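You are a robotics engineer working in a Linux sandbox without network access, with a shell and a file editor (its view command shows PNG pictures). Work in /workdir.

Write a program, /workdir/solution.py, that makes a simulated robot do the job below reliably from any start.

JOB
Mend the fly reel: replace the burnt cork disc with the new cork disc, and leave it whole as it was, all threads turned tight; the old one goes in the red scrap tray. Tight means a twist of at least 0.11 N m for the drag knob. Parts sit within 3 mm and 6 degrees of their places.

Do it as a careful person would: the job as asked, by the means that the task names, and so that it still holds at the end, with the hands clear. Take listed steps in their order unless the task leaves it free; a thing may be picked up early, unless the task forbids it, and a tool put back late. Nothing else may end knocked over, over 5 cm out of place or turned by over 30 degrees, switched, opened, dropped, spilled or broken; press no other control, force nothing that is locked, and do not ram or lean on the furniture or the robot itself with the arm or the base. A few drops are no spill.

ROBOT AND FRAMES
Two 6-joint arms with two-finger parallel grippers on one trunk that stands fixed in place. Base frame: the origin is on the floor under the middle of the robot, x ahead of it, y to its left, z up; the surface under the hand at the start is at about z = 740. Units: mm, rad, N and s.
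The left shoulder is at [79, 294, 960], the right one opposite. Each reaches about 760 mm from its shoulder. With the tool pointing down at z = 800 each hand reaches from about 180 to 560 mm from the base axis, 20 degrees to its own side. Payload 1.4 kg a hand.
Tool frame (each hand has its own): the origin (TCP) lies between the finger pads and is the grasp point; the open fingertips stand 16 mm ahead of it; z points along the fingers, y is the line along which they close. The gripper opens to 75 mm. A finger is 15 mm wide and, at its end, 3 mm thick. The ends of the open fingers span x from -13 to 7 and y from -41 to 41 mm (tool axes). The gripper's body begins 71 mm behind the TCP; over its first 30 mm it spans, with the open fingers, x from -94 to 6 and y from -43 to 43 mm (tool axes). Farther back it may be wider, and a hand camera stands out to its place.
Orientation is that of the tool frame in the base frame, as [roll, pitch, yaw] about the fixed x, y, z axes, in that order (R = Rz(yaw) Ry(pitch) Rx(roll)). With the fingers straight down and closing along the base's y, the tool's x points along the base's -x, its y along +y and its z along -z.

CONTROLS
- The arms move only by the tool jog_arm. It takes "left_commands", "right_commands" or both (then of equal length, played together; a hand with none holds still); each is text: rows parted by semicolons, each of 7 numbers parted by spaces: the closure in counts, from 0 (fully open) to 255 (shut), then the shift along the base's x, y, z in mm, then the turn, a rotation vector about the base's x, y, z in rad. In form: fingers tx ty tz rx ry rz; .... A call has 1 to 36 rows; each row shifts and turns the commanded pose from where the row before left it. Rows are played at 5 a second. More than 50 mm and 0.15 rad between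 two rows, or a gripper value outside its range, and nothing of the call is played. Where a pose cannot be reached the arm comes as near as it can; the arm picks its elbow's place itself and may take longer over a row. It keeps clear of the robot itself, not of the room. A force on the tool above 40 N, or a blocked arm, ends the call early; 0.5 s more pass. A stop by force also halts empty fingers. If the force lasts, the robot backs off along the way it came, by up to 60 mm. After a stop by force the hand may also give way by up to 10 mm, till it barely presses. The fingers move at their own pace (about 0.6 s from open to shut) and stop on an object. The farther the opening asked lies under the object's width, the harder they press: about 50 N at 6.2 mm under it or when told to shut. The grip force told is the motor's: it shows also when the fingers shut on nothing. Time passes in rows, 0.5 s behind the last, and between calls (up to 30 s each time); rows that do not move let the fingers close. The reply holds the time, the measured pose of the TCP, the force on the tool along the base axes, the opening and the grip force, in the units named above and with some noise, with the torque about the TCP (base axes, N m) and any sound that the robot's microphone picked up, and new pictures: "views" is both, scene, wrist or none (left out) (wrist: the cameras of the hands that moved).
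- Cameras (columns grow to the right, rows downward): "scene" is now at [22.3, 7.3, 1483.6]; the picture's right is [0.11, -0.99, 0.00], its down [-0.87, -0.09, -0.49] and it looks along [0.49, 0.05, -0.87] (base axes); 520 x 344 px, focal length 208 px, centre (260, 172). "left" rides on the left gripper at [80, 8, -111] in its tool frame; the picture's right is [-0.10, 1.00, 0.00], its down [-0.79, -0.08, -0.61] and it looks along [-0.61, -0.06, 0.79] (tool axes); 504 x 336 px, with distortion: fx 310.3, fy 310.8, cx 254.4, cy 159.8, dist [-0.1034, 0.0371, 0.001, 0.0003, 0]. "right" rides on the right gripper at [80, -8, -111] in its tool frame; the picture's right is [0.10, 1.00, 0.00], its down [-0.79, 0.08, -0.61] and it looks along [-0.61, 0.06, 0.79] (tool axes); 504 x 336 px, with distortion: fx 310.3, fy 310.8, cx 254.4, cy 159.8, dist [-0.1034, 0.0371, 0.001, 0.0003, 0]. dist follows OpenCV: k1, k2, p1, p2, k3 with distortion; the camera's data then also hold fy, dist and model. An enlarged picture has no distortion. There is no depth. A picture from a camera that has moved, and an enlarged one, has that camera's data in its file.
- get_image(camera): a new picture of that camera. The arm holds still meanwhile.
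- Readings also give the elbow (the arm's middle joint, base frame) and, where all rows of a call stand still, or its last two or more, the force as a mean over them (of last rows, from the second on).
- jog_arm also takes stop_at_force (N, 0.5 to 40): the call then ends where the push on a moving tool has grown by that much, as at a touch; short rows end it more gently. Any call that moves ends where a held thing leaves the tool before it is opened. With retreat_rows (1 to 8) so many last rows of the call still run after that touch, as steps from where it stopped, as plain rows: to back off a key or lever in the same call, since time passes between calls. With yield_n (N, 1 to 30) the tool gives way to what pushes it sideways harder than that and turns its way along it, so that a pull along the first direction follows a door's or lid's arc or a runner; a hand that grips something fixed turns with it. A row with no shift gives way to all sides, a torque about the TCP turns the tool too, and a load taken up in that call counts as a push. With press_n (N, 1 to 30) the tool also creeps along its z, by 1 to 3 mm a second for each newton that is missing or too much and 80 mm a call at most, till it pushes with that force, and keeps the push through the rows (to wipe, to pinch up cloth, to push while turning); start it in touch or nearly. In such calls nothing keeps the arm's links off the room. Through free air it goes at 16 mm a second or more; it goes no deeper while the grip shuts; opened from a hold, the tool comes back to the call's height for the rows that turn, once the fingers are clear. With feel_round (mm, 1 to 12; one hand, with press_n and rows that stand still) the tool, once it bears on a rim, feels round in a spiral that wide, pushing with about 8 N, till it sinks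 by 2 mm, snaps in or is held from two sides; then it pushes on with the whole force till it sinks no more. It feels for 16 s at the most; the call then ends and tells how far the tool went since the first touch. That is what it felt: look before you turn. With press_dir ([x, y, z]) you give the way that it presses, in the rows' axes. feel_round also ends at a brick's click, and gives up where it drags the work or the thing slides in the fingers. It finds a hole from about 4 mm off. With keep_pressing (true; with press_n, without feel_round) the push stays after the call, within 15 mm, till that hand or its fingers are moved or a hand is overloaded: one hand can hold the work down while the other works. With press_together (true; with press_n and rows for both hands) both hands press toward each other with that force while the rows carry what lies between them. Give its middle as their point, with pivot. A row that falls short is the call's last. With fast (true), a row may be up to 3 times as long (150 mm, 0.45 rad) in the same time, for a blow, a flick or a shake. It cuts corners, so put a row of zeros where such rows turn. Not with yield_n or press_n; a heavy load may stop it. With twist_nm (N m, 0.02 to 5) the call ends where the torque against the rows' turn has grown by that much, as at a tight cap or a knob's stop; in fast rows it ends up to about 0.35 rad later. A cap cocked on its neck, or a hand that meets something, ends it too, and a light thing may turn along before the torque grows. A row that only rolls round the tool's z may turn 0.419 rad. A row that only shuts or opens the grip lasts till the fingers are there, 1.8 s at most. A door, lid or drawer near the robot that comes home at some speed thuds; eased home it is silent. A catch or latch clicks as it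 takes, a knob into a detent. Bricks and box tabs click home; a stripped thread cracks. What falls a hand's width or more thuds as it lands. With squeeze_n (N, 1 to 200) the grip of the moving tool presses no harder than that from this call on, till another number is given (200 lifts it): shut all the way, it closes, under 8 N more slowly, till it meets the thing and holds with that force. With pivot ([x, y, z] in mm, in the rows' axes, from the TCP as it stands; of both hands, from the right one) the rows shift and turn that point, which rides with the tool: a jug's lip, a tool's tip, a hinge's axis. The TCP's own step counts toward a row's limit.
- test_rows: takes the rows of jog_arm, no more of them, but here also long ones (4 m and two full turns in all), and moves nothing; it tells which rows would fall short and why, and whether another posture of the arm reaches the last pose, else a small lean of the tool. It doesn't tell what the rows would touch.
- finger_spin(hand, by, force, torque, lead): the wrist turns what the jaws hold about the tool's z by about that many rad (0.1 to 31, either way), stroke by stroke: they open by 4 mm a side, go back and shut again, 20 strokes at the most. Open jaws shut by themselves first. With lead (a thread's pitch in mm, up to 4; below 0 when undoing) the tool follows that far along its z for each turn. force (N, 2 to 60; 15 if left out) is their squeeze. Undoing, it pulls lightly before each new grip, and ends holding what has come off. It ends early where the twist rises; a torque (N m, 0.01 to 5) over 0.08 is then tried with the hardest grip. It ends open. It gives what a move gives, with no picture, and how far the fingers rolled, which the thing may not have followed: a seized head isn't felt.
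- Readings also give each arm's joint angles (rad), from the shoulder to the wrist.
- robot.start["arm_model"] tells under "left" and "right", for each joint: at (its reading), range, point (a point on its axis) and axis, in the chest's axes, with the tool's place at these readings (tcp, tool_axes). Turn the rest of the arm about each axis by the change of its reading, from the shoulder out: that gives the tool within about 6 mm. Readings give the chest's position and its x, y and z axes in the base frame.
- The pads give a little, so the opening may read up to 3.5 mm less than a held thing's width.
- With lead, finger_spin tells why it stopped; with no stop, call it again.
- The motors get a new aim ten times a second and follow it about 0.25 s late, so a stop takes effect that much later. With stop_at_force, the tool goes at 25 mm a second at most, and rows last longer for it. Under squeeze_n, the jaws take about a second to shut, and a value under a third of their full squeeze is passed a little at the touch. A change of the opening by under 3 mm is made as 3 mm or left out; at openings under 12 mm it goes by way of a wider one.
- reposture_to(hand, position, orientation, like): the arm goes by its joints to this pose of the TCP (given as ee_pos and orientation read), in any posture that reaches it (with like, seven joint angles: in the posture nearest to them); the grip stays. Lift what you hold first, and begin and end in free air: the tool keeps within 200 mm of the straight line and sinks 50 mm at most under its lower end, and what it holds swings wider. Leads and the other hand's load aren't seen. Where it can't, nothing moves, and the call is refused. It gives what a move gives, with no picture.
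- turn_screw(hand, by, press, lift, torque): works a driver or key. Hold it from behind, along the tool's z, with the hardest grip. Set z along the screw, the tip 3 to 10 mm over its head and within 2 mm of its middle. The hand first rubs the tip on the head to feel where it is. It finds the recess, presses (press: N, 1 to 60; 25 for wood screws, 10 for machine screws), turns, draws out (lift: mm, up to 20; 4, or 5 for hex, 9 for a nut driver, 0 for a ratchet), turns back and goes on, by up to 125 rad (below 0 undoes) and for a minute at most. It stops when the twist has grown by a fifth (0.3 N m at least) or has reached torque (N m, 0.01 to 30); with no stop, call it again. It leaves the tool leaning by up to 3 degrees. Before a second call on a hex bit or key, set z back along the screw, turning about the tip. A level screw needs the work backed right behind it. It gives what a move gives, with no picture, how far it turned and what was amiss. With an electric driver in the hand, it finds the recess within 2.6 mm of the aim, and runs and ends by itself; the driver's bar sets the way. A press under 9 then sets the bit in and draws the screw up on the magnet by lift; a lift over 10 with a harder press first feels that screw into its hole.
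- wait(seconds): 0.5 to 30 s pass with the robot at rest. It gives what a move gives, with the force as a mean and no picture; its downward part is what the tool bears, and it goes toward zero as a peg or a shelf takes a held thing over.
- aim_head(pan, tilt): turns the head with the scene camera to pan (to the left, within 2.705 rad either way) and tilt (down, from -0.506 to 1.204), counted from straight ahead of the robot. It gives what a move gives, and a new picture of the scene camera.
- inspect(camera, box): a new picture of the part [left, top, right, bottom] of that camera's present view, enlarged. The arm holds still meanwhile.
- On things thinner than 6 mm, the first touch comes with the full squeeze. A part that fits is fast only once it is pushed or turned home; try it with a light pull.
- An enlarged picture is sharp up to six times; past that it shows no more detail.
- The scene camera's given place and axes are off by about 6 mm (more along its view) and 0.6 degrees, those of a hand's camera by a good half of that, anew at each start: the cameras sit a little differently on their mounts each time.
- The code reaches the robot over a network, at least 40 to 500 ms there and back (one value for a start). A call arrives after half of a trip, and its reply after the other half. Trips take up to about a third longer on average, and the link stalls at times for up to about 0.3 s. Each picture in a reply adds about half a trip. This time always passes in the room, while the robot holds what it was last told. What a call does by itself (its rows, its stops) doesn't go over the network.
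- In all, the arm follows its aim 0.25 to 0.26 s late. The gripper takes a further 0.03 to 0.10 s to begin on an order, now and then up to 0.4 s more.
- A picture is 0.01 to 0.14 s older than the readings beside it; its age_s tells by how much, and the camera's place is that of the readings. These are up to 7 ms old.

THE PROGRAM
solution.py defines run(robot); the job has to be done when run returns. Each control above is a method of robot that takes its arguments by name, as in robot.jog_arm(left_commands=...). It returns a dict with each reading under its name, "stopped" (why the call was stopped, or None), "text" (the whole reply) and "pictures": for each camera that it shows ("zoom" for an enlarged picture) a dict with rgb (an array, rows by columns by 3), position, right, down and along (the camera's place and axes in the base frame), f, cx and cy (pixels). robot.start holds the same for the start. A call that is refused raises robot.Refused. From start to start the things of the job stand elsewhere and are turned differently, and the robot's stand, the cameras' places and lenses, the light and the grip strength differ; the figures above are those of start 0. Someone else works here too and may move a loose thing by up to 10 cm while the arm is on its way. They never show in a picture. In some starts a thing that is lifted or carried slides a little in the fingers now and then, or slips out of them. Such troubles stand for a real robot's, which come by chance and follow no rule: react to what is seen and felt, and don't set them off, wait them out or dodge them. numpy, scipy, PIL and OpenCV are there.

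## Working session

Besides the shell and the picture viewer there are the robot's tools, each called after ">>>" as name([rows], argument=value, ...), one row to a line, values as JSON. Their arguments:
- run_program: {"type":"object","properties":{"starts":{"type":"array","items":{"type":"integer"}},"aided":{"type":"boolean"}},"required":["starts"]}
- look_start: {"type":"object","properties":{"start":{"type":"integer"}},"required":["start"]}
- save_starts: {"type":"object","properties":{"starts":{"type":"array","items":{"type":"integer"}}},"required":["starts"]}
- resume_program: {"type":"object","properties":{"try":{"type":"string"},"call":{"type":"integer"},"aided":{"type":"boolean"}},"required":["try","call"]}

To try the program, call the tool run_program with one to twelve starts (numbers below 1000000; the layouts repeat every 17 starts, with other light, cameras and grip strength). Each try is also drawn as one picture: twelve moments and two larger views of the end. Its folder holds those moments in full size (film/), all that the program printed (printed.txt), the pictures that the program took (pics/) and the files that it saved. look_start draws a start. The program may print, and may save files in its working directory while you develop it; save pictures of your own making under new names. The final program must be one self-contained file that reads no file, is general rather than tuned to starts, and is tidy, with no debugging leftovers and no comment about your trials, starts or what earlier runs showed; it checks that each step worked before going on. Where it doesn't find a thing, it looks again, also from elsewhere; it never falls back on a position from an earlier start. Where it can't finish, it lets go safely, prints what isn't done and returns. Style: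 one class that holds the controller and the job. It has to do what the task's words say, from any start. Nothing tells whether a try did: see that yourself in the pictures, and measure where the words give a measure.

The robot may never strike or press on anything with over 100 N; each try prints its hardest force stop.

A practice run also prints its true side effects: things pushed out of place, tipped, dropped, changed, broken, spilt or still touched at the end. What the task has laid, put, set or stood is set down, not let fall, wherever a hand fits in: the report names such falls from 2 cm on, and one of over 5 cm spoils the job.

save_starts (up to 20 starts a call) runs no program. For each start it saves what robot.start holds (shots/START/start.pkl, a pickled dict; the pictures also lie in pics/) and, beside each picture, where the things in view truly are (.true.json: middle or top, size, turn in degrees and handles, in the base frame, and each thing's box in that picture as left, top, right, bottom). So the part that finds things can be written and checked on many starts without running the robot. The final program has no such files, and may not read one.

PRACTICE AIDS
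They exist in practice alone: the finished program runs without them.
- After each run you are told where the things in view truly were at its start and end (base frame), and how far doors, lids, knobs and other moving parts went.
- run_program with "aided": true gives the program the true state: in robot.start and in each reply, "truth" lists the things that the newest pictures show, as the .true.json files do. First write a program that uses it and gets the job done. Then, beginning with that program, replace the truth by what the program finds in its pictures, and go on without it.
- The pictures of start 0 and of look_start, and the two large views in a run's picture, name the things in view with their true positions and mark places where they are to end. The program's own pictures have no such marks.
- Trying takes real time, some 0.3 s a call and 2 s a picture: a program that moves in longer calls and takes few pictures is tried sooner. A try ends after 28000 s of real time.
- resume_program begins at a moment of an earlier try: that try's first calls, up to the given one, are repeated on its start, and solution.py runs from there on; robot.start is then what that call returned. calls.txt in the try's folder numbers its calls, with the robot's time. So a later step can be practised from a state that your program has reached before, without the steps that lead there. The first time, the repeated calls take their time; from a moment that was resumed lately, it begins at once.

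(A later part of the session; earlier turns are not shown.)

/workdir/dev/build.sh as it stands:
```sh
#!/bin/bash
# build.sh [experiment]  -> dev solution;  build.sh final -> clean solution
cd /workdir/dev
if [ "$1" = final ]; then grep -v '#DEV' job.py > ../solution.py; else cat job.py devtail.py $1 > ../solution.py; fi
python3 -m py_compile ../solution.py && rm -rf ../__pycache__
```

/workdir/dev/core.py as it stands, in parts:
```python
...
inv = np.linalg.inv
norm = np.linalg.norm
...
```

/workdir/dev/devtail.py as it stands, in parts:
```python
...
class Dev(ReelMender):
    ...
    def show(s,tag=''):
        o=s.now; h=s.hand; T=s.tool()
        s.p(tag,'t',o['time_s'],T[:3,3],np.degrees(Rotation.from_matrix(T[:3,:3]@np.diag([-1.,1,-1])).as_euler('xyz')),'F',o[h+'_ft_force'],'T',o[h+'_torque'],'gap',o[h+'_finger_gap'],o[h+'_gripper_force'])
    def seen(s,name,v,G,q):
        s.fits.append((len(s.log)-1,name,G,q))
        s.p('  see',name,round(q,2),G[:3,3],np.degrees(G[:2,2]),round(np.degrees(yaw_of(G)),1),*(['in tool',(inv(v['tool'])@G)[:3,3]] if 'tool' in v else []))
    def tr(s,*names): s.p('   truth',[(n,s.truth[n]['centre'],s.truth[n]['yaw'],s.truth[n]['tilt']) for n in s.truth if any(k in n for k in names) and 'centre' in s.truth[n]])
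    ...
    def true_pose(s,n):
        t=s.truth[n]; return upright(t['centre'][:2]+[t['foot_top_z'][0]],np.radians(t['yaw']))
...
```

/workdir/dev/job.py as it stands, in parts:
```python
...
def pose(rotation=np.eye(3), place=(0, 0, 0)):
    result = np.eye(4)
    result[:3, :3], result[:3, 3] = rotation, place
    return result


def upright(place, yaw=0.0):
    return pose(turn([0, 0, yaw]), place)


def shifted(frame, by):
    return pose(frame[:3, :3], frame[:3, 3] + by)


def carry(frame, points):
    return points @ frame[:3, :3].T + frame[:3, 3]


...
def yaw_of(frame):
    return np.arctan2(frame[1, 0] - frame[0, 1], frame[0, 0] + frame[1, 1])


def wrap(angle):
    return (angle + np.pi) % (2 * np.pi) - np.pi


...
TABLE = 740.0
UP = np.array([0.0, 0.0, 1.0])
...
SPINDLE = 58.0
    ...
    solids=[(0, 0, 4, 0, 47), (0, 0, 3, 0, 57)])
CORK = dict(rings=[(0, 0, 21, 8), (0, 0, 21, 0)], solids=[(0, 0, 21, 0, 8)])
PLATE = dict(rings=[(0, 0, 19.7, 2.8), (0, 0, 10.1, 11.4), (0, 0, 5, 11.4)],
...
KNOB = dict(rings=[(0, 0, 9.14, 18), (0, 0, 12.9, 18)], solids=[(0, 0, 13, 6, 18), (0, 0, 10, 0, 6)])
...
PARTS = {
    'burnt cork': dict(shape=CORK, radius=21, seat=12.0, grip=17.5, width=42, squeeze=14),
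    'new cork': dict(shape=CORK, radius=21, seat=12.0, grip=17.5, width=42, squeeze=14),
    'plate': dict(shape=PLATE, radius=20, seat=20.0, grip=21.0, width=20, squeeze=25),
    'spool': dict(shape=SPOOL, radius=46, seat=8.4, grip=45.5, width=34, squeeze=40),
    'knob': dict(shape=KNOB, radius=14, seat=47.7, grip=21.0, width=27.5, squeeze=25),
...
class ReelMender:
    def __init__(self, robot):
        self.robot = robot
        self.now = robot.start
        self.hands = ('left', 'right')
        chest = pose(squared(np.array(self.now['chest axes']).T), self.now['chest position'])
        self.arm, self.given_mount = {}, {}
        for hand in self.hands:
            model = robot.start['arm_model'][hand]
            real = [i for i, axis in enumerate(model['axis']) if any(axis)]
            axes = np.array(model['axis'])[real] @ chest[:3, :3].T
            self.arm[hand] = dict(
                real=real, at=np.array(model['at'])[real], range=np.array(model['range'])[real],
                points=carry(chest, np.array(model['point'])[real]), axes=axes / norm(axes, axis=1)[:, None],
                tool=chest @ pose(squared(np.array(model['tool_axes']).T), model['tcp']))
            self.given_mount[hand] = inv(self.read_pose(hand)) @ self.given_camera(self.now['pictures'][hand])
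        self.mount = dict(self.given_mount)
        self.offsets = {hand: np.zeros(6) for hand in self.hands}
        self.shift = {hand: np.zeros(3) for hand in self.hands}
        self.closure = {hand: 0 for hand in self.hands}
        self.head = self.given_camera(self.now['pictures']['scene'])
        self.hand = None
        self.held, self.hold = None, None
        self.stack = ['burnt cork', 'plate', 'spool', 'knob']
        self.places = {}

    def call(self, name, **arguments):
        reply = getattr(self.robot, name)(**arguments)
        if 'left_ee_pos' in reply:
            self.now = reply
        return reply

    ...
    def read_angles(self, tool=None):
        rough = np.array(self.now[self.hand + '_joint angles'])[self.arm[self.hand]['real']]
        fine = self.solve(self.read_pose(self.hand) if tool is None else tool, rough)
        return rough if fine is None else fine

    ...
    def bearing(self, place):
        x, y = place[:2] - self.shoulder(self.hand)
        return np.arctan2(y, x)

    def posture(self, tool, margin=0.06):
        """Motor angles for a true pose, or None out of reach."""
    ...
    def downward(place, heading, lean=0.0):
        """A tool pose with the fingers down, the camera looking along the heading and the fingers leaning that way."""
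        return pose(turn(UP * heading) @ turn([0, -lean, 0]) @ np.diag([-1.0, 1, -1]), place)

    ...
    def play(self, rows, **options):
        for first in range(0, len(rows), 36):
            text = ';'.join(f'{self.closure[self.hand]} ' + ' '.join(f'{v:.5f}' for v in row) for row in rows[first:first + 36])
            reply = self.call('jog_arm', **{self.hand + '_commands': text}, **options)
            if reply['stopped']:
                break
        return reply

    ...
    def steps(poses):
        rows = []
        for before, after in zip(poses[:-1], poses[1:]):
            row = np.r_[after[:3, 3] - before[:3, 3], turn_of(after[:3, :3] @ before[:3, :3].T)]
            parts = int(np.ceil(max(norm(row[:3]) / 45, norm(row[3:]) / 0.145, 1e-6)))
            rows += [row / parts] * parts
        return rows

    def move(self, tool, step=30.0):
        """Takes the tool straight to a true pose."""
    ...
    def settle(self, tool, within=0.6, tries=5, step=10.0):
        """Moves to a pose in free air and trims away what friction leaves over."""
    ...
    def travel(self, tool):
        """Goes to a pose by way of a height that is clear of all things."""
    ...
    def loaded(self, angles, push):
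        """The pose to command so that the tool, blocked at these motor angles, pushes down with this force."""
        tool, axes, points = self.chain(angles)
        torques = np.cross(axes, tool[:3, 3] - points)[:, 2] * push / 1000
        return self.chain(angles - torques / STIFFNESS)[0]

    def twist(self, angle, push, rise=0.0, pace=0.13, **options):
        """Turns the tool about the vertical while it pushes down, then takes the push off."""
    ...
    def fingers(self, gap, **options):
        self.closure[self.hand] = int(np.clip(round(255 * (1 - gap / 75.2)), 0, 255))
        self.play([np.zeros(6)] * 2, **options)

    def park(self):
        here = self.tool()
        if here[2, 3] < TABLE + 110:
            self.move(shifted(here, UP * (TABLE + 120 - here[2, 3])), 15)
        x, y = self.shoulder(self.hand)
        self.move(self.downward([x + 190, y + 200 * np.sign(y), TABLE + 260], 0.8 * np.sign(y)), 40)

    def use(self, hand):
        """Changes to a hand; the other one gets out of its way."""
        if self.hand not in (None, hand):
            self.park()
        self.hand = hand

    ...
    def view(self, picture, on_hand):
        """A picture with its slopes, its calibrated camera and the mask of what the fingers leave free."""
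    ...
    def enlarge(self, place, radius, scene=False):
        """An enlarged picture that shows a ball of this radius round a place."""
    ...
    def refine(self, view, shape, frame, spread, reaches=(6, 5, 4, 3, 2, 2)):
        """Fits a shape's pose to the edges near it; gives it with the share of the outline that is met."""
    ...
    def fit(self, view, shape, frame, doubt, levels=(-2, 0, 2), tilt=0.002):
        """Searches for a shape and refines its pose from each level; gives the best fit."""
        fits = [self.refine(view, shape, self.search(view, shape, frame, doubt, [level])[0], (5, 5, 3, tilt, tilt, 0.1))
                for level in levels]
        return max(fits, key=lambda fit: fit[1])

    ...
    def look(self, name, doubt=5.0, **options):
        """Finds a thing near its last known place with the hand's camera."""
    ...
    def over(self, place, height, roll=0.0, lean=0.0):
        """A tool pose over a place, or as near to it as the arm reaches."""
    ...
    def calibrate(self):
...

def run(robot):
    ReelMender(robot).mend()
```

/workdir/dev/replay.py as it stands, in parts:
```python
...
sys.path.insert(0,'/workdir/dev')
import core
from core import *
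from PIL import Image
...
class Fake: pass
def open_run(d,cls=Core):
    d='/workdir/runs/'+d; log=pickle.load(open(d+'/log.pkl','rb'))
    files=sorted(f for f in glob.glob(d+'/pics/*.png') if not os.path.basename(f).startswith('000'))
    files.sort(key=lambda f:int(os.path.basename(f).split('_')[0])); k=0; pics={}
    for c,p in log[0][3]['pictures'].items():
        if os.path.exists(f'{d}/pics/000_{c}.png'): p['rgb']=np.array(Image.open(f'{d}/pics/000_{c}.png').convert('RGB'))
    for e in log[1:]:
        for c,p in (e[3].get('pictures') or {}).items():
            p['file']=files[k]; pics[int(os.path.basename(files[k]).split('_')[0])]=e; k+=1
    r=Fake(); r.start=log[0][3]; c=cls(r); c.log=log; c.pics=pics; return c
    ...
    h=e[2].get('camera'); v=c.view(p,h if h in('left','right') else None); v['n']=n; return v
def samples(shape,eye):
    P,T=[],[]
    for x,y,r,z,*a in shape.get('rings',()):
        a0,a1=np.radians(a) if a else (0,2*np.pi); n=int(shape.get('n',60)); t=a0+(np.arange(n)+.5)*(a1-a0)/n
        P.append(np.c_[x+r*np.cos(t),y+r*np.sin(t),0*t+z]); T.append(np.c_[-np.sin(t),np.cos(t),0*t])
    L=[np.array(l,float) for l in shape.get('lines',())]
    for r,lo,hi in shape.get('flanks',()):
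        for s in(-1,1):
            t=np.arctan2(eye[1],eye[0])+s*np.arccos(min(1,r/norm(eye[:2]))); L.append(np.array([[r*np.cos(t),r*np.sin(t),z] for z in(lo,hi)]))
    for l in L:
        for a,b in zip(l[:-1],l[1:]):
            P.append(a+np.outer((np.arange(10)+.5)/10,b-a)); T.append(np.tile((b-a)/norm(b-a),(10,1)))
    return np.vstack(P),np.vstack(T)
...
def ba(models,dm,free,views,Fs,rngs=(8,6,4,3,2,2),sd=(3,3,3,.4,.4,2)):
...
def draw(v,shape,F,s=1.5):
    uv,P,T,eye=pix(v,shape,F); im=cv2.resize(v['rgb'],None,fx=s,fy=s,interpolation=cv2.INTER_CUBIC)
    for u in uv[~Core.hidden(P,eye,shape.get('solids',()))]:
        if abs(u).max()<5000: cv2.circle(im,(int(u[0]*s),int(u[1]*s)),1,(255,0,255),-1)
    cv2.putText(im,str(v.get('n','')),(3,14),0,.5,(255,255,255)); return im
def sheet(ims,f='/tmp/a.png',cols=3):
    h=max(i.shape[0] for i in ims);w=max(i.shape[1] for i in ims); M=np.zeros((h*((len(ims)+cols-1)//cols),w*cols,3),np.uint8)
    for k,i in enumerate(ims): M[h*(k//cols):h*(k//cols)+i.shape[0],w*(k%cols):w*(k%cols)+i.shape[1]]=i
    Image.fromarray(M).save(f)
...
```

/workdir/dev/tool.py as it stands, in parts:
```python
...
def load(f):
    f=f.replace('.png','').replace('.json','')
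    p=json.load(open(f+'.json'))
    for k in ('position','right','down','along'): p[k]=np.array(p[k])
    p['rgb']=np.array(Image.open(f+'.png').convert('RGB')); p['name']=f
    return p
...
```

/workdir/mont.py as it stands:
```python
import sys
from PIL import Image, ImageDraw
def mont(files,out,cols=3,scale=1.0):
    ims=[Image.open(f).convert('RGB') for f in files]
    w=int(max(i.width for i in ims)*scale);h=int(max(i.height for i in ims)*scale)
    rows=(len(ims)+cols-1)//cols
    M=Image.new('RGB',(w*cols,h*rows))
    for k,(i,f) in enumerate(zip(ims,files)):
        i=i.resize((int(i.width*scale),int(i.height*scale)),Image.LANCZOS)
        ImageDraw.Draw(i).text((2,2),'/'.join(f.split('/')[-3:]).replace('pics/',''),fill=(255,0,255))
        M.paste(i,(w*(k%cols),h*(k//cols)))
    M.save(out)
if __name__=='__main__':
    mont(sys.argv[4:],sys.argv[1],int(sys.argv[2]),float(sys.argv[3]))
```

```bash
cd /workdir; cat runs/010_start0/out.txt; python3 mont.py /tmp/a.png 4 0.9 $(ls runs/010_start0/pics/*.png | grep -v 000_ | sed -n '1,5p;12,17p;20p;24,27p')
```

```text
9 mount 1.0 [-0.82  2.01 -0.53]
11   see reel 0.93 [375.94  17.93 742.  ] [ 2.9  -2.61] -114.3 in tool [ 10.79   8.87 128.63]
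11    cal [383.66  10.96 740.  ] [ 0.   -0.33  0.56 -4.11  0.06  0.  ] [-10.12   9.21   0.79]
13   see reel 0.9 [382.22  12.34 739.07] [-0.2   0.32] -113.9 in tool [-1.7   1.56 96.45]
13    cal [382.97  12.4  739.48] [-0.   -0.37  0.47 -3.79  0.15  1.26] [-9.12  9.14  0.49]
15   see reel 0.87 [383.4   10.96 741.95] [ 0.26 -0.41] -113.0 in tool [-2.41  2.33 98.41]
15    cal [383.39  10.96 741.28] [-0.   -0.41  0.58 -4.    0.09  1.61] [-9.19  9.73  0.02]
17   see reel 0.78 [384.51  12.18 739.44] [-0.43 -0.16] -112.2 in tool [28.53  2.91 95.85]
17    cal [383.93  11.97 739.61] [-0.01 -0.31  0.67 -4.16  0.06  2.44] [-8.83 10.24  1.36]
19   see reel 0.92 [384.15  12.59 740.35] [0.07 0.08] -111.6 in tool [ 1.63 -0.87 99.55]
19    cal [384.17  12.64 740.26] [-0.01 -0.28  0.68 -4.2   0.08  2.52] [-8.9  10.28  1.59]
22   see new cork 0.94 [438.79 383.36 752.54] [-0.01 -0.01] -114.0 in tool [ -6.78   9.76 115.79]
24   see new cork 0.83 [438.49 383.3  753.17] [ 0.01 -0.06] -114.0 in tool [-0.42  1.45 58.42]
26   see new cork 0.76 [438.7  382.25 753.19] [ 0.05 -0.1 ] -113.9 in tool [ 1.07 -0.98 38.06]
28   see new cork 0.74 [439.22 382.3  752.23] [-0.03  0.05] -113.9 in tool [-2.59 -0.4  42.31]
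30   see new cork 0.77 [438.3  382.81 753.07] [-0.09 -0.16] -113.9 in tool [18.26  2.56 37.75]
34 mount 0.9864864864864865 [ 6.85 -0.71 -1.79]
36   see reel 0.9 [379.31  -1.23 741.12] [0.58 1.07] -109.3 in tool [  3.55  -4.89 130.3 ]
36    cal [380.87   1.57 740.  ] [-0.   -0.25  0.68 -1.58 -0.36 -0.01] [-2.   -3.18  0.73]
38   see reel 0.86 [379.76   2.36 740.98] [0.11 0.24] -109.4 in tool [-3.13 -0.93 95.49]
38    cal [379.77   2.14 740.49] [-0.01 -0.33  0.57 -1.5  -0.42  0.72] [-1.75 -3.8  -0.8 ]
40   see reel 0.89 [380.68   0.66 738.96] [-0.1  -0.11] -110.3 in tool [ -2.79   0.94 101.39]
40    cal [380.68   0.65 739.3 ] [-0.01 -0.37  0.57 -1.4  -0.43  0.88] [-1.42 -3.66 -0.8 ]
42   see reel 0.86 [380.16   2.89 739.75] [-0.34 -0.29] -110.2 in tool [29.57  2.88 95.99]
42    cal [379.84   2.45 739.78] [-0.01 -0.33  0.76 -1.53 -0.45  0.63] [-1.26 -3.37  0.39]
44   see reel 0.84 [379.81   2.32 740.09] [0.21 0.06] -109.9 in tool [ 1.21 -0.58 97.79]
44    cal [379.91   2.36 740.06] [-0.01 -0.32  0.72 -1.54 -0.43  0.63] [-1.42 -3.46  0.32]
```

View /tmp/a.png

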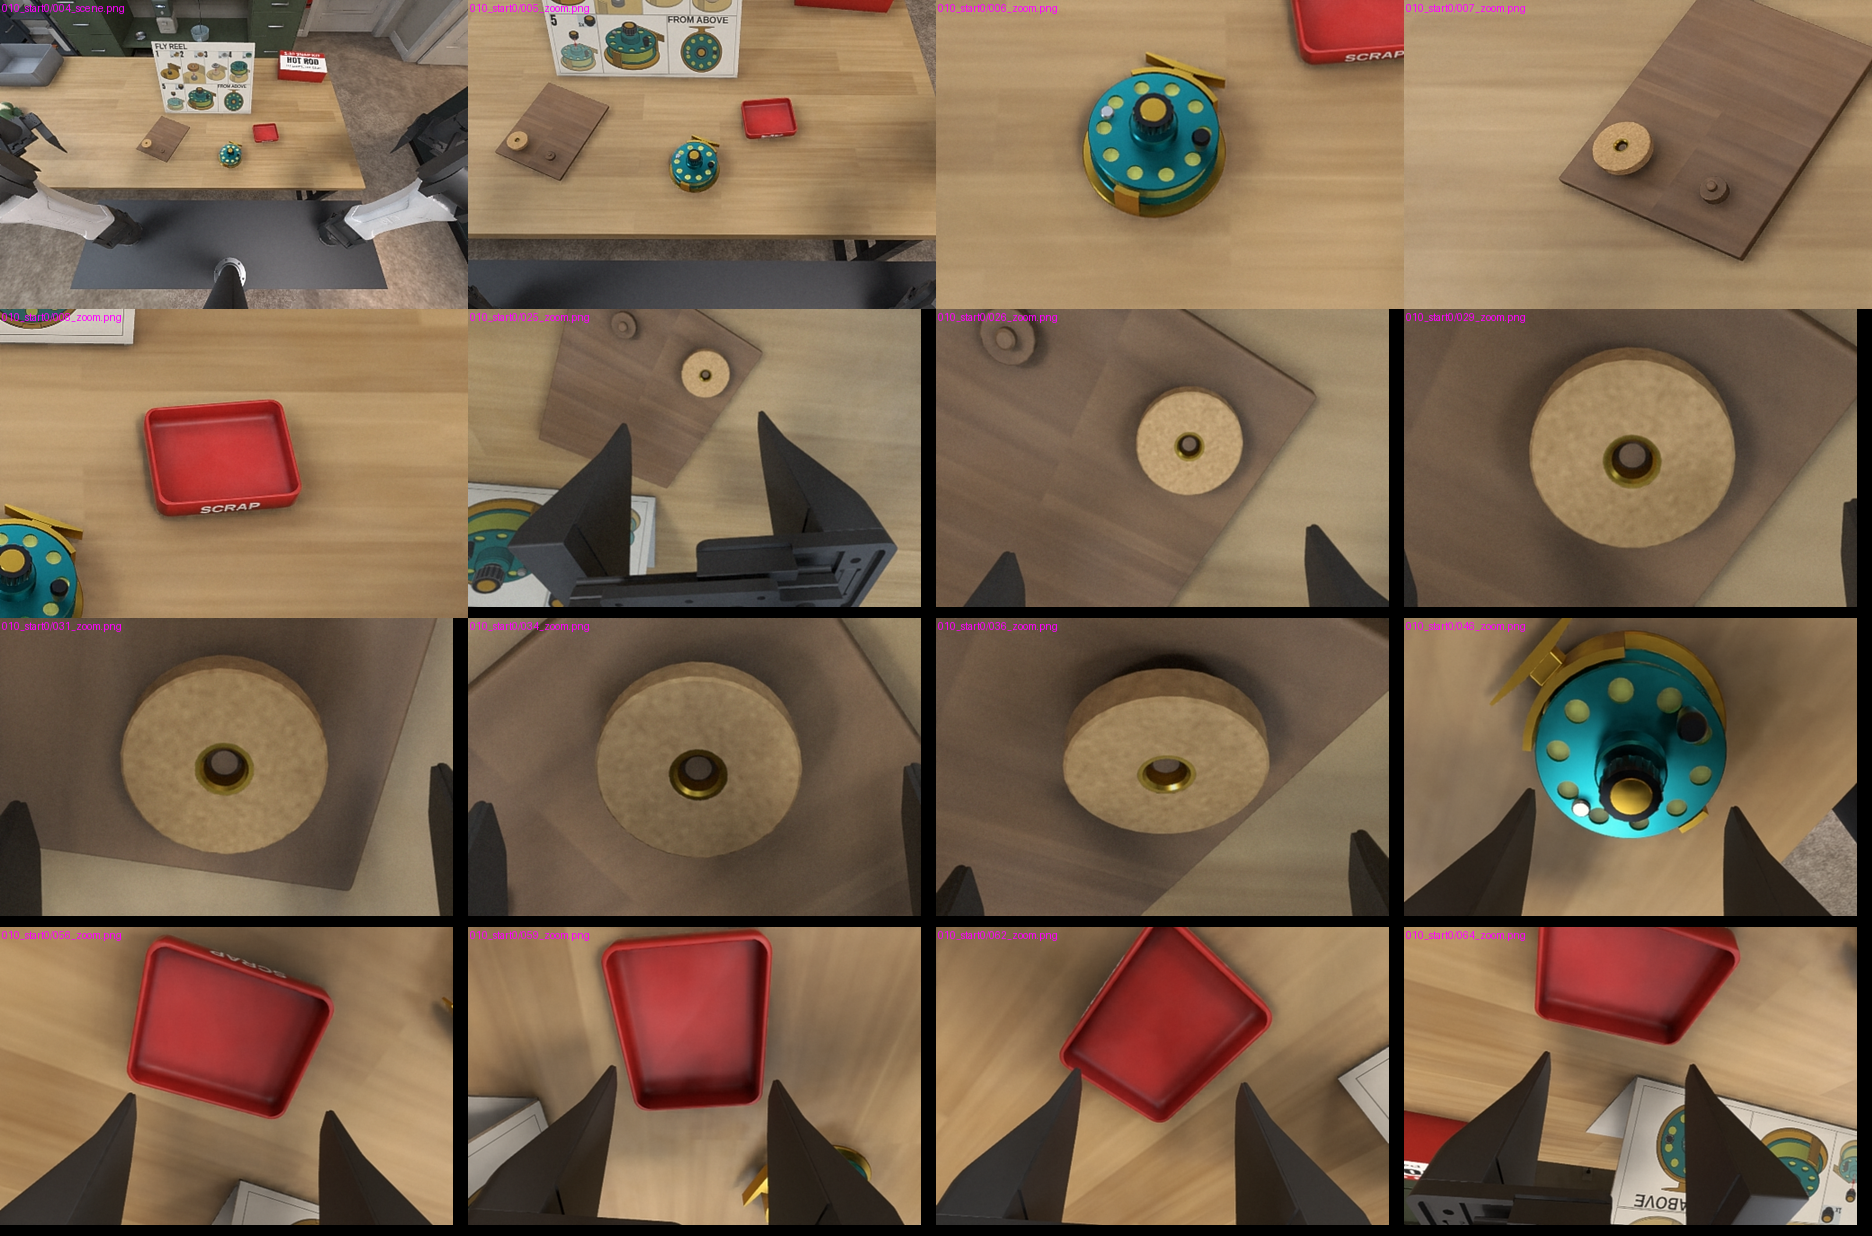

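```bash
cd /workdir/dev; python3 - <<'EOF'
s=open('replay.py').read()
a=s.index('def open_run'); b=s.index('def samples')
s=s[:a]+'''def open_run(d,cls=None):
    d=d if d[0]=='/' else '/workdir/runs/'+d; log,fits=pickle.load(open(d+'/log.pkl','rb'))
    files=sorted(f for f in glob.glob(d+'/pics/*.png') if not os.path.basename(f).startswith('000'))
    files.sort(key=lambda f:int(os.path.basename(f).split('_')[0])); k=0
    for c,p in log[0][3]['pictures'].items():
        if os.path.exists(f'{d}/pics/000_{c}.png'): p['rgb']=np.array(Image.open(f'{d}/pics/000_{c}.png').convert('RGB'))
    for e in log[1:]:
        for c,p in (e[3].get('pictures') or {}).items():
            p['file']=files[k] if k<len(files) else None; k+=1
    r=Fake(); r.start=log[0][3]; c=(cls or ReelMender)(r); c.log=log; c.fits=fits; c.dir=d
    c.p=c.seen=c.show=c.tr=lambda *a,**k:None
    c.truth={}
    for e in log:
        for t in e[3].get('truth') or []: c.truth.setdefault(t['name'],t)
    return c
def get(c,n):
    """view of log entry n, with the controller's state of that time"""
    e=c.log[n]; p=dict(list(e[3]['pictures'].values())[0]); p['rgb']=np.array(Image.open(p['file']).convert('RGB'))
    c.now=[x[3] for x in c.log[:n+1] if 'left_ee_pos' in x[3]][-1]
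    for k,x in e[4].items(): setattr(c,k,x.copy() if isinstance(x,(dict,list)) else x)
    v=c.view(p,e[2].get('camera') in('left','right')); v['n']=n; return v
'''+s[b:]
s=s.replace('import core\nfrom core import *','import job\nfrom job import *\nCore=ReelMender')
open('replay.py','w').write(s)
EOF
cat > f4.py <<'EOF'
from replay import *
c=open_run('010_start0')
def model(d): return dict(rings=[(0,0,d['rt'],8),(0,0,21,d['zb']),(0,0,d['ro'],8),(0,0,d['ri'],d['zi'])],flanks=[(21,1,7)],solids=[(0,0,20.5,0,7.3)])
dm=dict(rt=20.5,zb=.5,ro=6,ri=4.6,zi=7.4)
V=[get(c,n) for n in (22,24,26,28,30)]
F=pose(place=[437,383,756])
Fs=[c.fit(v,dict(rings=[(0,0,20.5,8),(0,0,6,8)]),F,5,(0,))[0] for v in V]
dm,Fs=ba(model,dm,list(dm),V,Fs,(6,6,4,3,2,2),sd=(3,3,3,.1,.1,2))
for G in Fs: print(G[:3,3])
ims=[draw(v,model(dm),G,1.2) for v,G in zip(V,Fs)][2:]
def tray(d):
    L=[]
    for a,b,z in((d['a'],d['b'],22),(d['ai'],d['bi'],22),(d['a0'],d['b0'],1)):
        for s in(-1,1): L+=[[(-a+10,s*b,z),(0,s*b,z),(a-10,s*b,z)],[(s*a,-b+10,z),(s*a,0,z),(s*a,b-10,z)]]
    return dict(lines=L,solids=[(x,y,28,0,21) for x in(-25,0,25) for y in(-15,15)])
dm=dict(a=55,b=45,ai=51,bi=41,a0=54,b0=44)
V=[get(c,n) for n in (46,48,50,52)]
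F=upright([498,-158,740],np.radians(-84))
Fs=[c.fit(v,tray(dm),F,8,(0,))[0] for v in V]
dm,Fs=ba(tray,dm,list(dm)[1:],V,Fs,(6,6,4,3,2,2),sd=(3,3,3,.1,.1,2))
for G in Fs: print(G[:3,3],np.degrees(yaw_of(G)))
sheet(ims+[draw(v,tray(dm),G,1.2) for v,G in zip(V,Fs)][:3])
EOF
python3 f4.py
```

```text
med 0.27 {'rt': 21.06, 'zb': 0.64, 'ro': 5.95, 'ri': 4.23, 'zi': 7.2}
[438.66 383.3  753.14]
[438.27 383.27 754.24]
[438.74 382.3  753.62]
[438.81 382.97 754.29]
[438.2  382.83 753.61]
med 0.2 {'b': 44.91, 'ai': 52.37, 'bi': 42.26, 'a0': 54.08, 'b0': 44.07}
[ 501.63 -157.36  738.51] -83.55507655281785
[ 500.04 -157.08  740.13] -83.42239143256509
[ 500.34 -159.09  738.61] -83.5689666572966
[ 502.32 -157.34  736.23] -83.18350423298179
```

View /tmp/a.png

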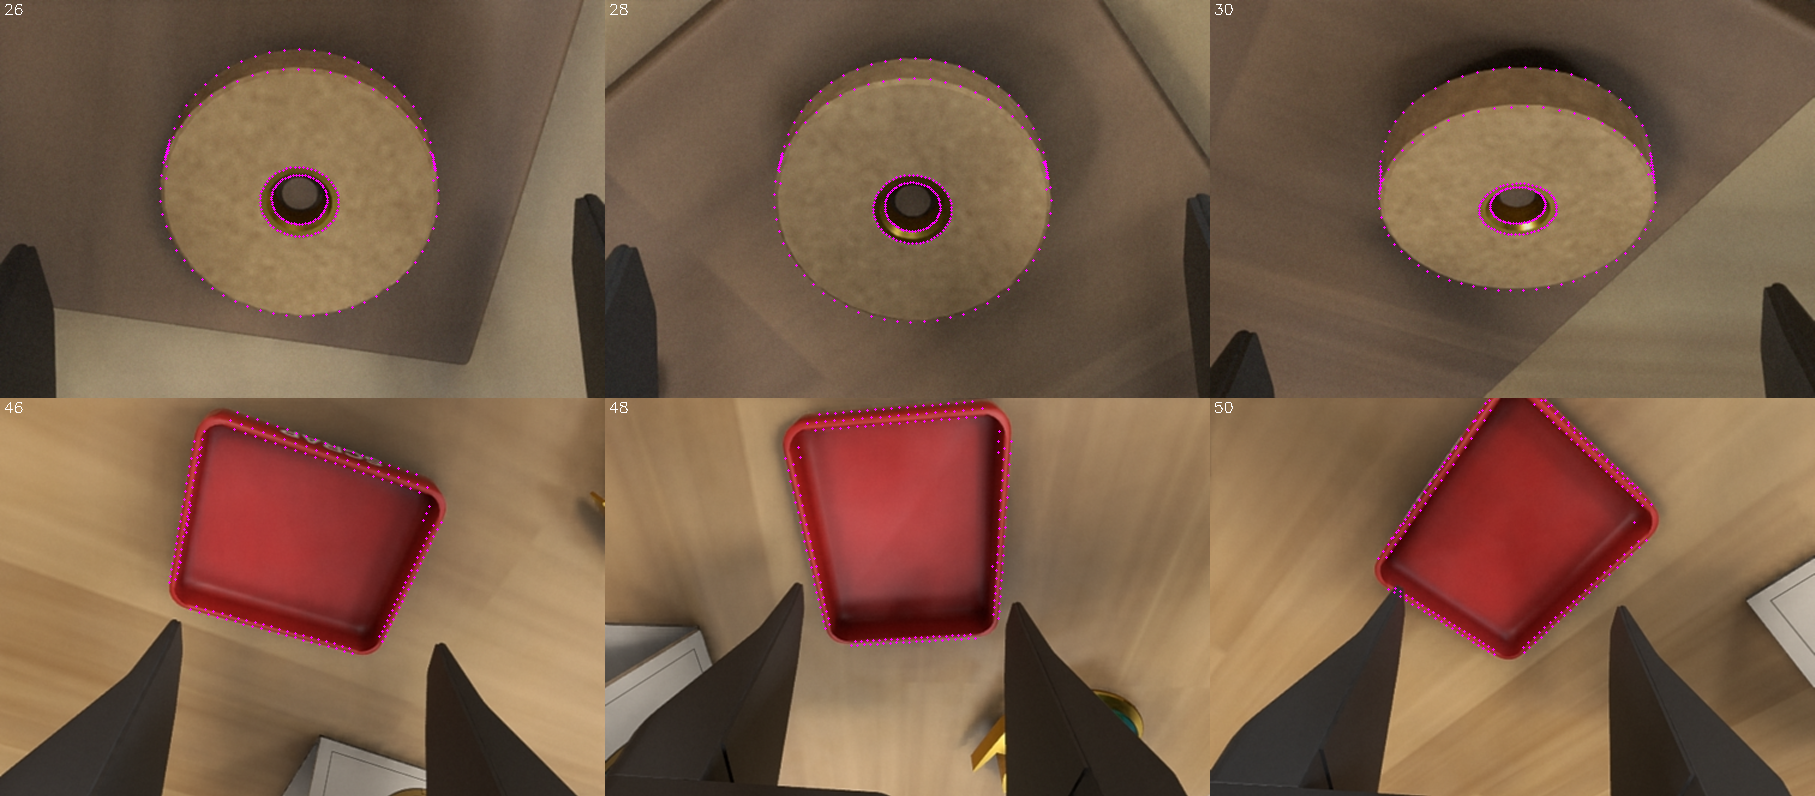

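```bash
cd /workdir/dev; python3 - <<'EOF'
s=open('job.py').read()
s=s.replace("CORK = dict(rings=[(0, 0, 21, 8), (0, 0, 21, 0)], solids=[(0, 0, 21, 0, 8)])","CORK = dict(rings=[(0, 0, 20.9, 7.6), (0, 0, 21, 0.4), (0, 0, 5.95, 8)], solids=[(0, 0, 21, 0.3, 7.7)])")
s=s.replace('''

def run(robot):''','''
    # ---- handling parts

    def stance(self, place, wish=None, lean=0.0):
        """The heading nearest to the wished one with which the arm works at a place, or None."""
        out = self.bearing(place)
        roll = 0.0 if wish is None else np.clip(wrap(wish - out), -1.7, 1.7)
        for other in sorted([roll, *np.linspace(-1.5, 1.5, 7)], key=lambda other: abs(other - roll)):
            tools = [self.downward(np.r_[place[:2], TABLE + height], out + other, lean) for height in (15, 125)]
            if all(self.posture(tool) is not None for tool in tools):
                return out + other
        return None

    def find(self, name, wish=None):
        place = self.places[name][:3, 3]
        if norm(self.tool()[:2, 3] - place[:2]) > 12:
            roll = 0.0 if wish is None else np.clip(wrap(wish - self.bearing(place)), -1.7, 1.7)
            self.travel(self.over(place, 78 + (PARTS[self.held]['grip'] if self.held else 16), roll))
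        self.look(name, 25)

    def lying(self, name):
        """The last known pose of a part, on the reel or off it."""
        if name not in self.stack:
            return self.places[name]
        return shifted(self.places['reel'], UP * (PARTS[name]['seat'] + (self.rise if name == 'knob' else 0)))

    def close_in(self, name, grip, heading):
        """Brings the open fingers round a part, with a look before each step."""
        where = 'reel' if name in self.stack else name
        for clear in (20, 0):
            for _ in range(4):
                aim = self.downward(self.lying(name)[:3, 3] + UP * (grip + clear), heading)
                self.travel(aim)
                self.settle(aim)
                view, _, _ = self.look(where)
                if norm((self.lying(name) - view['tool'])[:2, 3]) < 1.3:
                    break

    def check_hold(self):
        """Measures how the held part sits in the fingers."""
        part = PARTS[self.held]
        view = self.enlarge(carry(self.tool() @ self.hold, UP * part['grip'] / 2), part['radius'] + 10)
        found, quality = self.fit(view, part['shape'], view['tool'] @ self.hold, 5, tilt=0.004)
        self.seen('held ' + self.held, view, found, quality)  #DEV
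        self.hold = inv(view['tool']) @ found

    def pick(self, name):
        part = PARTS[name]
        self.p('PICK', name)  #DEV
        self.fingers(part['width'] + 13)
        self.find('reel' if name in self.stack else name)
        frame = self.lying(name)
        wish = self.bearing(frame[:3, 3])
        if name == 'spool':
            wish -= np.sign(wrap(2 * (wish - yaw_of(frame)))) * max(0, abs(wrap(2 * (wish - yaw_of(frame)))) / 2 - 0.6)
        self.close_in(name, part['grip'], self.stance(frame[:3, 3], wish))
        self.fingers(0, squeeze_n=part['squeeze'])
        self.show('gripped')  #DEV
        tool = self.tool()
        self.held, self.hold = name, inv(tool) @ self.lying(name)
        self.hold[1, 3] = 0
        clear = TABLE + (SPINDLE + 10 if name in self.stack else 35) + part['grip']
        for level in np.linspace(tool[2, 3], clear, 4)[1:]:
            self.move(shifted(tool, UP * (level - tool[2, 3])), 4)
            self.show('lift')  #DEV
        if name in self.stack:
            self.stack.remove(name)
        self.check_hold()
        self.tr(name.split()[0], 'frame')  #DEV

    def holding(self, place, heading):
        """The tool pose that has the held part level at a place."""
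        tool = inv(self.hold)
        return upright(place, heading - self.heading(tool)) @ tool

    def let_go(self):
        """Presses the held part home, opens the fingers and draws them up."""
        angles, part = self.read_angles(), PARTS[self.held]
        self.play(self.steps([self.loaded(angles, push) for push in (0, 0.7, 1.4, 2, 2.5, 2.5)]))
        self.show('pressed')  #DEV
        frame = self.tool() @ self.hold
        self.play(self.steps([self.loaded(angles, push) for push in (2.5, 1.5, 1)]))
        self.fingers(part['width'] + 8)
        self.show('open')  #DEV
        self.places[self.held] = upright(frame[:3, 3], yaw_of(frame))
        self.held = None
        self.move(shifted(self.tool(), UP * 25), 8)

    def lay(self, place):
        name = self.held
        self.p('LAY', name, place)  #DEV
        heading = self.stance(place, self.heading(self.tool()))
        self.travel(self.holding(place + UP * 28, heading))
        self.check_hold()
        self.settle(self.holding(place + UP * 3, heading), 1.2, 3, 6)
        self.let_go()
        self.look(name)
        self.tr(name.split()[0])  #DEV

    def line_up(self, height, heading):
        """Brings the held part over the spindle, by pictures that show both."""
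        for _ in range(5):
            aim = self.holding(np.r_[self.places['reel'][:2, 3], self.places['reel'][2, 3] + height], heading)
            self.travel(aim)
            self.settle(aim, 0.5)
            self.check_hold()
            self.look('reel')
            miss = (self.tool() @ self.hold - self.places['reel'])[:2, 3]
            self.p('   miss', miss)  #DEV
            if norm(miss) < 0.6:
                break

    def put_on(self, name):
        part = PARTS[name]
        self.p('PUT ON', name)  #DEV
        self.find('reel')
        reel = self.places['reel']
        wish = self.heading(reel @ inv(self.hold)) if name in ('plate', 'spool') else None
        heading = self.stance(reel[:3, 3], self.bearing(reel[:3, 3]) + 1.7 if name == 'knob' else wish)
        self.line_up(SPINDLE + 5, heading)
        seat = part['seat'] + (self.rise if name == 'knob' else 0)
        for height in np.linspace(SPINDLE + 5, seat + 2, int((SPINDLE + 3 - seat) / 6) + 2)[1:]:
            self.move(self.holding(self.places['reel'][:3, 3] + UP * height, heading), 2.5)
            self.show(f'down {height:.0f} {(self.tool() @ self.hold - self.places["reel"])[:3, 3]}')  #DEV
        self.let_go()
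        self.stack.append(name)
        self.look('reel')
        self.tr(name.split()[0], 'frame')  #DEV

    # ---- the knob

    def knob_rise(self, view, reel):
        """How far the knob stands over its seat."""
        fits = [self.refine(view, KNOB, shifted(reel, reel[:3, 2] * (PARTS['knob']['seat'] + rise)), (0.03, 0.03, 3, 1e-4, 1e-4, 1e-4))
                for rise in (0, 3, 6, 9)]
        found, quality = max(fits, key=lambda fit: fit[1])
        return (inv(reel) @ found)[2, 3] - PARTS['knob']['seat'], quality

    def stroke(self, angle, push=10, **options):
        """Turns the knob by one stroke of the wrist; the push holds the reel still on the table."""
        self.fingers(38)
        for _ in range(3):
            place = self.lying('knob')[:3, 3]
            self.settle(self.downward(place + UP * 20.5, self.bearing(place) - angle / 2))
            view, reel, _ = self.look('reel')
            if norm((reel - view['tool'])[:2, 3]) < 1.3:
                break
        self.p('   rise', round(self.rise, 2), np.round(self.knob_rise(view, reel), 2)); self.tr('knob', 'frame', 'spool')  #DEV
        self.fingers(0, squeeze_n=200)
        rise = np.clip(self.rise + angle / (2 * np.pi), 0, 6)
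        self.twist(angle, push, rise - self.rise, **options)
        self.rise = rise
        self.fingers(38)

    def unscrew(self):
        self.fingers(38)
        self.find('reel')
        self.close_in('knob', 20.5, self.bearing(self.places['reel'][:3, 3]) - 1.7)
        for _ in range(12):
            self.stroke(3.4)


def run(robot):''')
s=s.replace("        self.places = {}\n","        self.places = {}\n        self.rise = 0.0\n")
open('job.py','w').write(s)
EOF
cat > e9.py <<'EOF'
def experiment(d):
    for h in d.hands: d.hand=h; d.park()
    d.hand=None
    d.call('get_image',camera='scene')
    d.places['reel']=d.true_pose('reel spool'); d.places['reel'][2,3]=TABLE
    d.places['new cork']=d.true_pose('new cork disc')
    d.use('left'); d.calibrate(); d.unscrew()
    for n,p in (('knob',(315,260)),('spool',(330,150)),('plate',(320,350))):
        d.pick(n); d.lay(np.r_[p,TABLE])
    d.pick('burnt cork'); d.lay(np.array([320,-95,TABLE]))
    for n in ('new cork','plate','spool','knob'):
        d.pick(n); d.put_on(n)
    d.fingers(38); d.close_in('knob',20.5,d.bearing(d.places['reel'][:3,3])+1.7)
    for k in range(10): d.stroke(-3.4)
    for k in range(8): d.stroke(-.8,pace=.06)
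    d.look('reel'); d.tr('knob','frame','spool'); d.park()
EOF
./build.sh e9.py
```

```text
(no output)
```

>>> run_program(starts=[0], aided=true)

```text
start 0: the program ran to its end; ended at 1052 s after 809 calls; force stops 2, the hardest at 43 N; side effects: none; picture: runs/011_start0/film.png
truly, at the start (base frame, mm): reel frame middle [383.0, 2.0, 769.0], turned -111.0 degrees; new cork disc middle [434.0, 373.0, 760.0], turned -114.0 degrees; reel spool middle [378.0, 4.0, 771.0], turned -111.0 degrees; drag knob middle [378.0, 4.0, 797.0], turned -111.0 degrees; red scrap tray top [499.0, -157.0, 744.0], turned 96.0 degrees; reel service board middle [474.0, 309.0, 750.0], turned -114.0 degrees; scrap tray middle [499.0, -157.0, 751.0], turned -84.0 degrees; leaflet middle [713.0, 116.0, 873.0], turned -90.0 degrees
truly, at the end (base frame, mm): reel frame middle [379.0, -10.0, 769.0], turned 111.0 degrees; new cork disc middle [385.0, -8.0, 756.0], turned 53.0 degrees; ratchet plate middle [346.0, 109.0, 746.0], turned -100.0 degrees; reel spool middle [385.0, -8.0, 766.0], turned 106.0 degrees; drag knob middle [385.0, -8.0, 797.0], turned -16.0 degrees; burnt cork disc middle [314.0, -102.0, 744.0], turned -40.0 degrees; red scrap tray top [499.0, -157.0, 744.0], turned 96.0 degrees; reel service board middle [485.0, 309.0, 750.0], turned -112.0 degrees
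```

```bash
cd /workdir; grep -v "cal \[" runs/011_start0/out.txt | awk '/PICK knob/{f=1} f' | cut -c1-170 | awk '/PICK plate/{n++} n<2' | grep -v " lift " | head -120
```

```text
151 PICK knob
153   see reel 0.81 [380.37  10.68 739.37] [0.03 0.06] -110.1 in tool [ 0.41 -0.78 74.17]
156   see reel 0.85 [379.92  10.02 740.77] [0.11 0.05] -110.5 in tool [-0.53 -1.34 92.72]
160   see reel 0.85 [379.66  10.09 740.7 ] [0.13 0.  ] -110.5 in tool [-0.5  -0.12 74.53]
161 gripped t 285.8 [379.99   9.8  814.91] [  0.07   0.06 -42.  ] F [2.9, -1.4, -0.2] T [-0.02, 0.04, 0.03] gap 26.5 23.0
165   see held knob 0.79 [379.59   8.35 810.11] [0.08 0.25] -110.5 in tool [ 0.14 -0.01 20.44]
165    truth [('reel frame', [381.0, 1.0, 769.0], -110.0, 0), ('drag knob', [375.0, 1.0, 818.0], 62.0, 0)]
165 LAY knob [315. 260. 740.]
169   see held knob 0.7 [314.05 262.22 769.38] [-0.29  0.2 ] -110.5 in tool [ 2.3   0.03 21.96]
172 pressed t 298.6 [315.73 258.88 762.48] [  0.13   0.14 -42.23] F [-0.5, 0.4, 2.0] T [-0.06, -0.02, -0.02] gap 26.5 22.4
174 open t 300.9 [315.62 258.87 762.55] [  0.13   0.25 -42.23] F [-0.1, 1.1, 0.2] T [0.0, -0.02, -0.01] gap 35.5 0.1
176   see knob 0.81 [314.77 259.77 738.75] [ 0.01 -0.02] -110.6 in tool [-0.72  0.74 46.38]
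176    truth [('drag knob', [311.0, 251.0, 749.0], 63.0, 0)]
176 PICK spool
180   see reel 0.9 [379.92  10.44 739.96] [0.06 0.03] -110.4 in tool [ 2.07 -1.92 98.04]
187   see reel 0.81 [381.28  11.8  741.35] [0.12 0.02] -110.1 in tool [ 1.95  0.82 74.34]
190   see reel 0.8 [381.31  11.96 741.27] [0.11 0.01] -110.1 in tool [-0.31  0.59 73.89]
197   see reel 0.78 [381.03  11.69 741.22] [0.1 0. ] -110.1 in tool [-1.14 -0.52 54.11]
198 gripped t 323.6 [381.63  12.49 795.33] [ -0.1    0.11 -75.98] F [-2.3, 1.2, -0.5] T [0.04, -0.01, -0.03] gap 33.1 38.2
202   see held spool 0.84 [382.26  10.88 808.77] [ 0.12 -0.1 ] -110.2 in tool [-1.09 -0.12 45.91]
202    truth [('reel frame', [381.0, 1.0, 769.0], -110.0, 0), ('reel spool', [377.0, 2.0, 830.0], -110.0, 0)]
202 LAY spool [330. 150. 740.]
206   see held spool 0.85 [330.43 149.82 771.54] [-0.26  0.37] -110.1 in tool [-1.19 -0.25 45.93]
208 pressed t 336.8 [328.4  150.55 784.76] [  0.05  -0.04 -76.03] F [0.8, 0.0, 0.3] T [0.04, 0.06, -0.02] gap 33.1 38.2
210 open t 338.9 [328.22 151.57 785.02] [ -0.06   0.08 -75.91] F [0.4, -0.8, -1.2] T [-0.02, 0.04, 0.0] gap 42.1 0.1
212   see spool 0.77 [328.25 151.25 738.54] [ 0.09 -0.03] -110.1 in tool [-1.45  0.29 70.97]
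212    truth [('reel spool', [324.0, 141.0, 762.0], -110.0, 0)]
212 PICK plate
216   see reel 0.8 [379.27  10.99 741.15] [0.08 0.01] -110.5 in tool [ 1.15 -3.6  96.76]
223   see reel 0.75 [380.44  11.7  741.2 ] [0.05 0.05] -110.5 in tool [-1.27  1.27 60.7 ]
230   see reel 0.78 [380.45  11.46 741.24] [0.07 0.05] -110.4 in tool [-0.93 -0.59 59.8 ]
237   see reel 0.78 [379.85  11.08 741.13] [ 0.04 -0.01] -110.5 in tool [-0.13 -0.26 43.37]
238 gripped t 363.4 [380.59  10.77 784.99] [ -0.05  -0.04 -42.  ] F [-3.6, 2.4, 0.4] T [-0.04, -0.03, 0.03] gap 18.4 22.0
242   see held plate 0.73 [380.44  10.78 807.01] [-0.23  0.11] -110.2 in tool [ 0.69  0.07 23.4 ]
242    truth [('reel frame', [381.0, 2.0, 769.0], -110.0, 0), ('ratchet plate', [376.0, 3.0, 811.0], -111.0, 0)]
242 LAY plate [320. 350. 740.]
244   STOP jog_arm stopped in row 6 (left hand): the held thing left the tool; the commanded pose is now the measured one
244    TEXT ['stopped in row 6 (left hand): the held thing left the tool; the commanded pose is now the measured one']
246   see held plate 0.03 [324.23 349.88 768.45] [-0.12  0.03] -110.2 in tool [-1.97  2.81 24.04]
249 pressed t 379.6 [316.98 348.5  764.55] [ -0.22  -0.07 -41.94] F [-0.6, -0.1, 1.1] T [0.05, -0.03, -0.05] gap 0.0 32.4
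251 open t 381.8 [316.18 348.51 764.91] [ -0.33  -0.01 -41.83] F [-0.6, 0.7, -0.1] T [-0.02, -0.02, -0.02] gap 28.1 0.0
253   see plate 0.0 [316.79 347.93 742.5 ] [0. 0.] -110.4 in tool [-1.92  1.19 45.92]
253    truth [('ratchet plate', [355.0, 97.0, 760.0], -120.0, 65)]
253 PICK burnt cork
257   see reel 0.82 [379.21  11.53 741.27] [0.06 0.02] -110.7 in tool [ 2.41 -2.28 94.93]
262   see reel 0.79 [379.67  11.28 741.26] [0.03 0.05] -110.6 in tool [-1.28  0.41 49.  ]
267   see reel 0.77 [379.63  11.52 741.16] [0.03 0.05] -110.6 in tool [-0.03  0.49 29.12]
268 gripped t 399.6 [379.55  11.27 770.77] [  0.01   0.12 -42.11] F [-0.2, 0.8, 0.2] T [0.0, 0.02, -0.03] gap 40.9 13.0
272   see held burnt cork 0.82 [379.42  11.14 808.8 ] [-0.24  0.32] -111.4 in tool [-0.41 -0.04 18.06]
272    truth [('reel frame', [380.0, 2.0, 769.0], -110.0, 0), ('burnt cork disc', [375.0, 4.0, 812.0], -110.0, 0)]
272 LAY burnt cork [320. -95. 740.]
276   see held burnt cork 0.9 [318.59 -95.65 768.64] [-0.5   0.06] -39.6 in tool [-0.74 -0.14 18.41]
280 pressed t 416.1 [319.28 -95.99 759.44] [ 0.25  0.66 29.34] F [1.0, -1.1, 3.1] T [0.05, -0.02, 0.01] gap 40.7 12.8
282 open t 418.4 [319.08 -95.69 759.23] [ 0.25  0.71 29.22] F [-0.8, -0.2, 0.4] T [-0.04, 0.03, -0.01] gap 49.7 0.2
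284   see burnt cork 0.88 [318.65 -95.2  742.11] [-0.07 -0.  ] -39.5 in tool [-1.09 -2.49 36.04]
284    truth [('burnt cork disc', [314.0, -102.0, 744.0], -40.0, 0)]
284 PICK new cork
288   see new cork 0.96 [438.49 381.36 754.35] [-0.01 -0.01] -114.0 in tool [-5.43 10.17 84.02]
294   see new cork 0.93 [438.76 381.03 753.99] [-0.03 -0.01] -114.0 in tool [ 0.04  0.09 37.8 ]
300   see new cork 0.85 [439.1  380.82 754.26] [-0.07 -0.03] -114.0 in tool [-0.9  -0.17 16.97]
301 gripped t 438.9 [438.62 381.37 770.91] [-0.06  0.07 11.98] F [-0.1, 0.6, 0.5] T [0.0, 0.02, 0.02] gap 41.0 13.9
305   see held new cork 0.82 [440.52 381.73 777.5 ] [-0.42 -0.38] -113.2 in tool [-0.71 -0.04 16.7 ]
305    truth [('reel frame', [380.0, 2.0, 769.0], -110.0, 0), ('new cork disc', [435.0, 373.0, 783.0], -114.0, 1)]
305 PUT ON new cork
308   see reel 0.8 [379.33  12.33 741.48] [ 0.03 -0.01] -111.1 in tool [ 1.33 -0.91 97.83]
314   see held new cork 0.93 [379.02  12.42 804.87] [-0.28 -0.16] -167.5 in tool [-0.68 -0.03 16.64]
315   see reel 0.75 [379.44  11.89 741.3 ] [-0.01 -0.01] -110.9 in tool [-1.65 -0.01 80.2 ]
315    miss [-0.3   0.48]
316 down 58 [ 0.23 -0.83 61.08] t 453.7 [379.35  11.68 819.02] [ -0.73   0.1  -41.88] F [-8.7, 5.8, -0.9] T [0.02, -0.07, 0.03] gap 41.0 13.5
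317 down 52 [ 0.8  -1.5  53.91] t 455.1 [379.82  10.95 811.85] [ -0.34  -0.03 -42.  ] F [-0.7, 1.2, 0.0] T [0.01, 0.01, -0.01] gap 41.0 13.5
318 down 47 [-0.75  0.95 45.77] t 456.4 [378.41  13.31 803.72] [ -0.43   0.55 -41.88] F [-2.6, 1.4, -1.1] T [0.0, 0.02, -0.01] gap 41.0 14.0
319 down 41 [-0.   -0.63 43.05] t 457.4 [379.1   11.79 801.  ] [ -0.43   0.26 -42.11] F [-6.7, 6.4, 0.8] T [-0.04, 0.01, -0.05] gap 41.0 13.1
320 down 36 [ 0.44 -0.43 35.59] t 458.6 [379.5   12.   793.54] [ -0.38   0.14 -42.  ] F [0.0, -0.7, 0.7] T [-0.02, 0.05, 0.02] gap 41.0 13.8
321 down 30 [-0.03  0.85 29.43] t 459.8 [379.1   13.23 787.37] [ -0.42   0.43 -42.  ] F [-0.6, 0.8, 0.9] T [0.03, 0.02, 0.01] gap 41.0 13.8
322 down 25 [-0.1   0.49 24.97] t 460.9 [379.09  12.83 782.92] [ -0.41   0.66 -42.11] F [-1.3, 1.3, 0.7] T [0.04, 0.07, -0.03] gap 41.0 13.5
323 down 19 [-1.22 -0.48 17.04] t 462.1 [377.95  11.91 774.98] [ -0.53   0.49 -42.28] F [-2.2, 3.4, -1.3] T [-0.03, 0.01, -0.03] gap 41.0 13.7
324 down 14 [ 0.78  0.43 15.77] t 463.1 [379.92  12.84 773.72] [ -0.55   0.38 -41.71] F [-4.5, 4.4, 1.0] T [-0.02, 0.0, -0.05] gap 41.0 14.0
325 pressed t 464.7 [380.53  12.85 769.17] [ -0.55   0.21 -41.71] F [-0.6, -0.7, 1.0] T [-0.02, -0.07, 0.0] gap 41.0 14.0
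327 open t 467.0 [380.23  13.36 768.76] [ -0.55   0.26 -41.71] F [-1.3, 0.3, -0.4] T [0.03, -0.03, 0.0] gap 50.0 0.1
329   see reel 0.8 [379.29  12.74 741.44] [ 0.09 -0.03] -110.7 in tool [-1.66 -0.13 48.44]
329    truth [('reel frame', [380.0, 2.0, 769.0], -110.0, 0), ('new cork disc', [375.0, 4.0, 756.0], -168.0, 0)]
```

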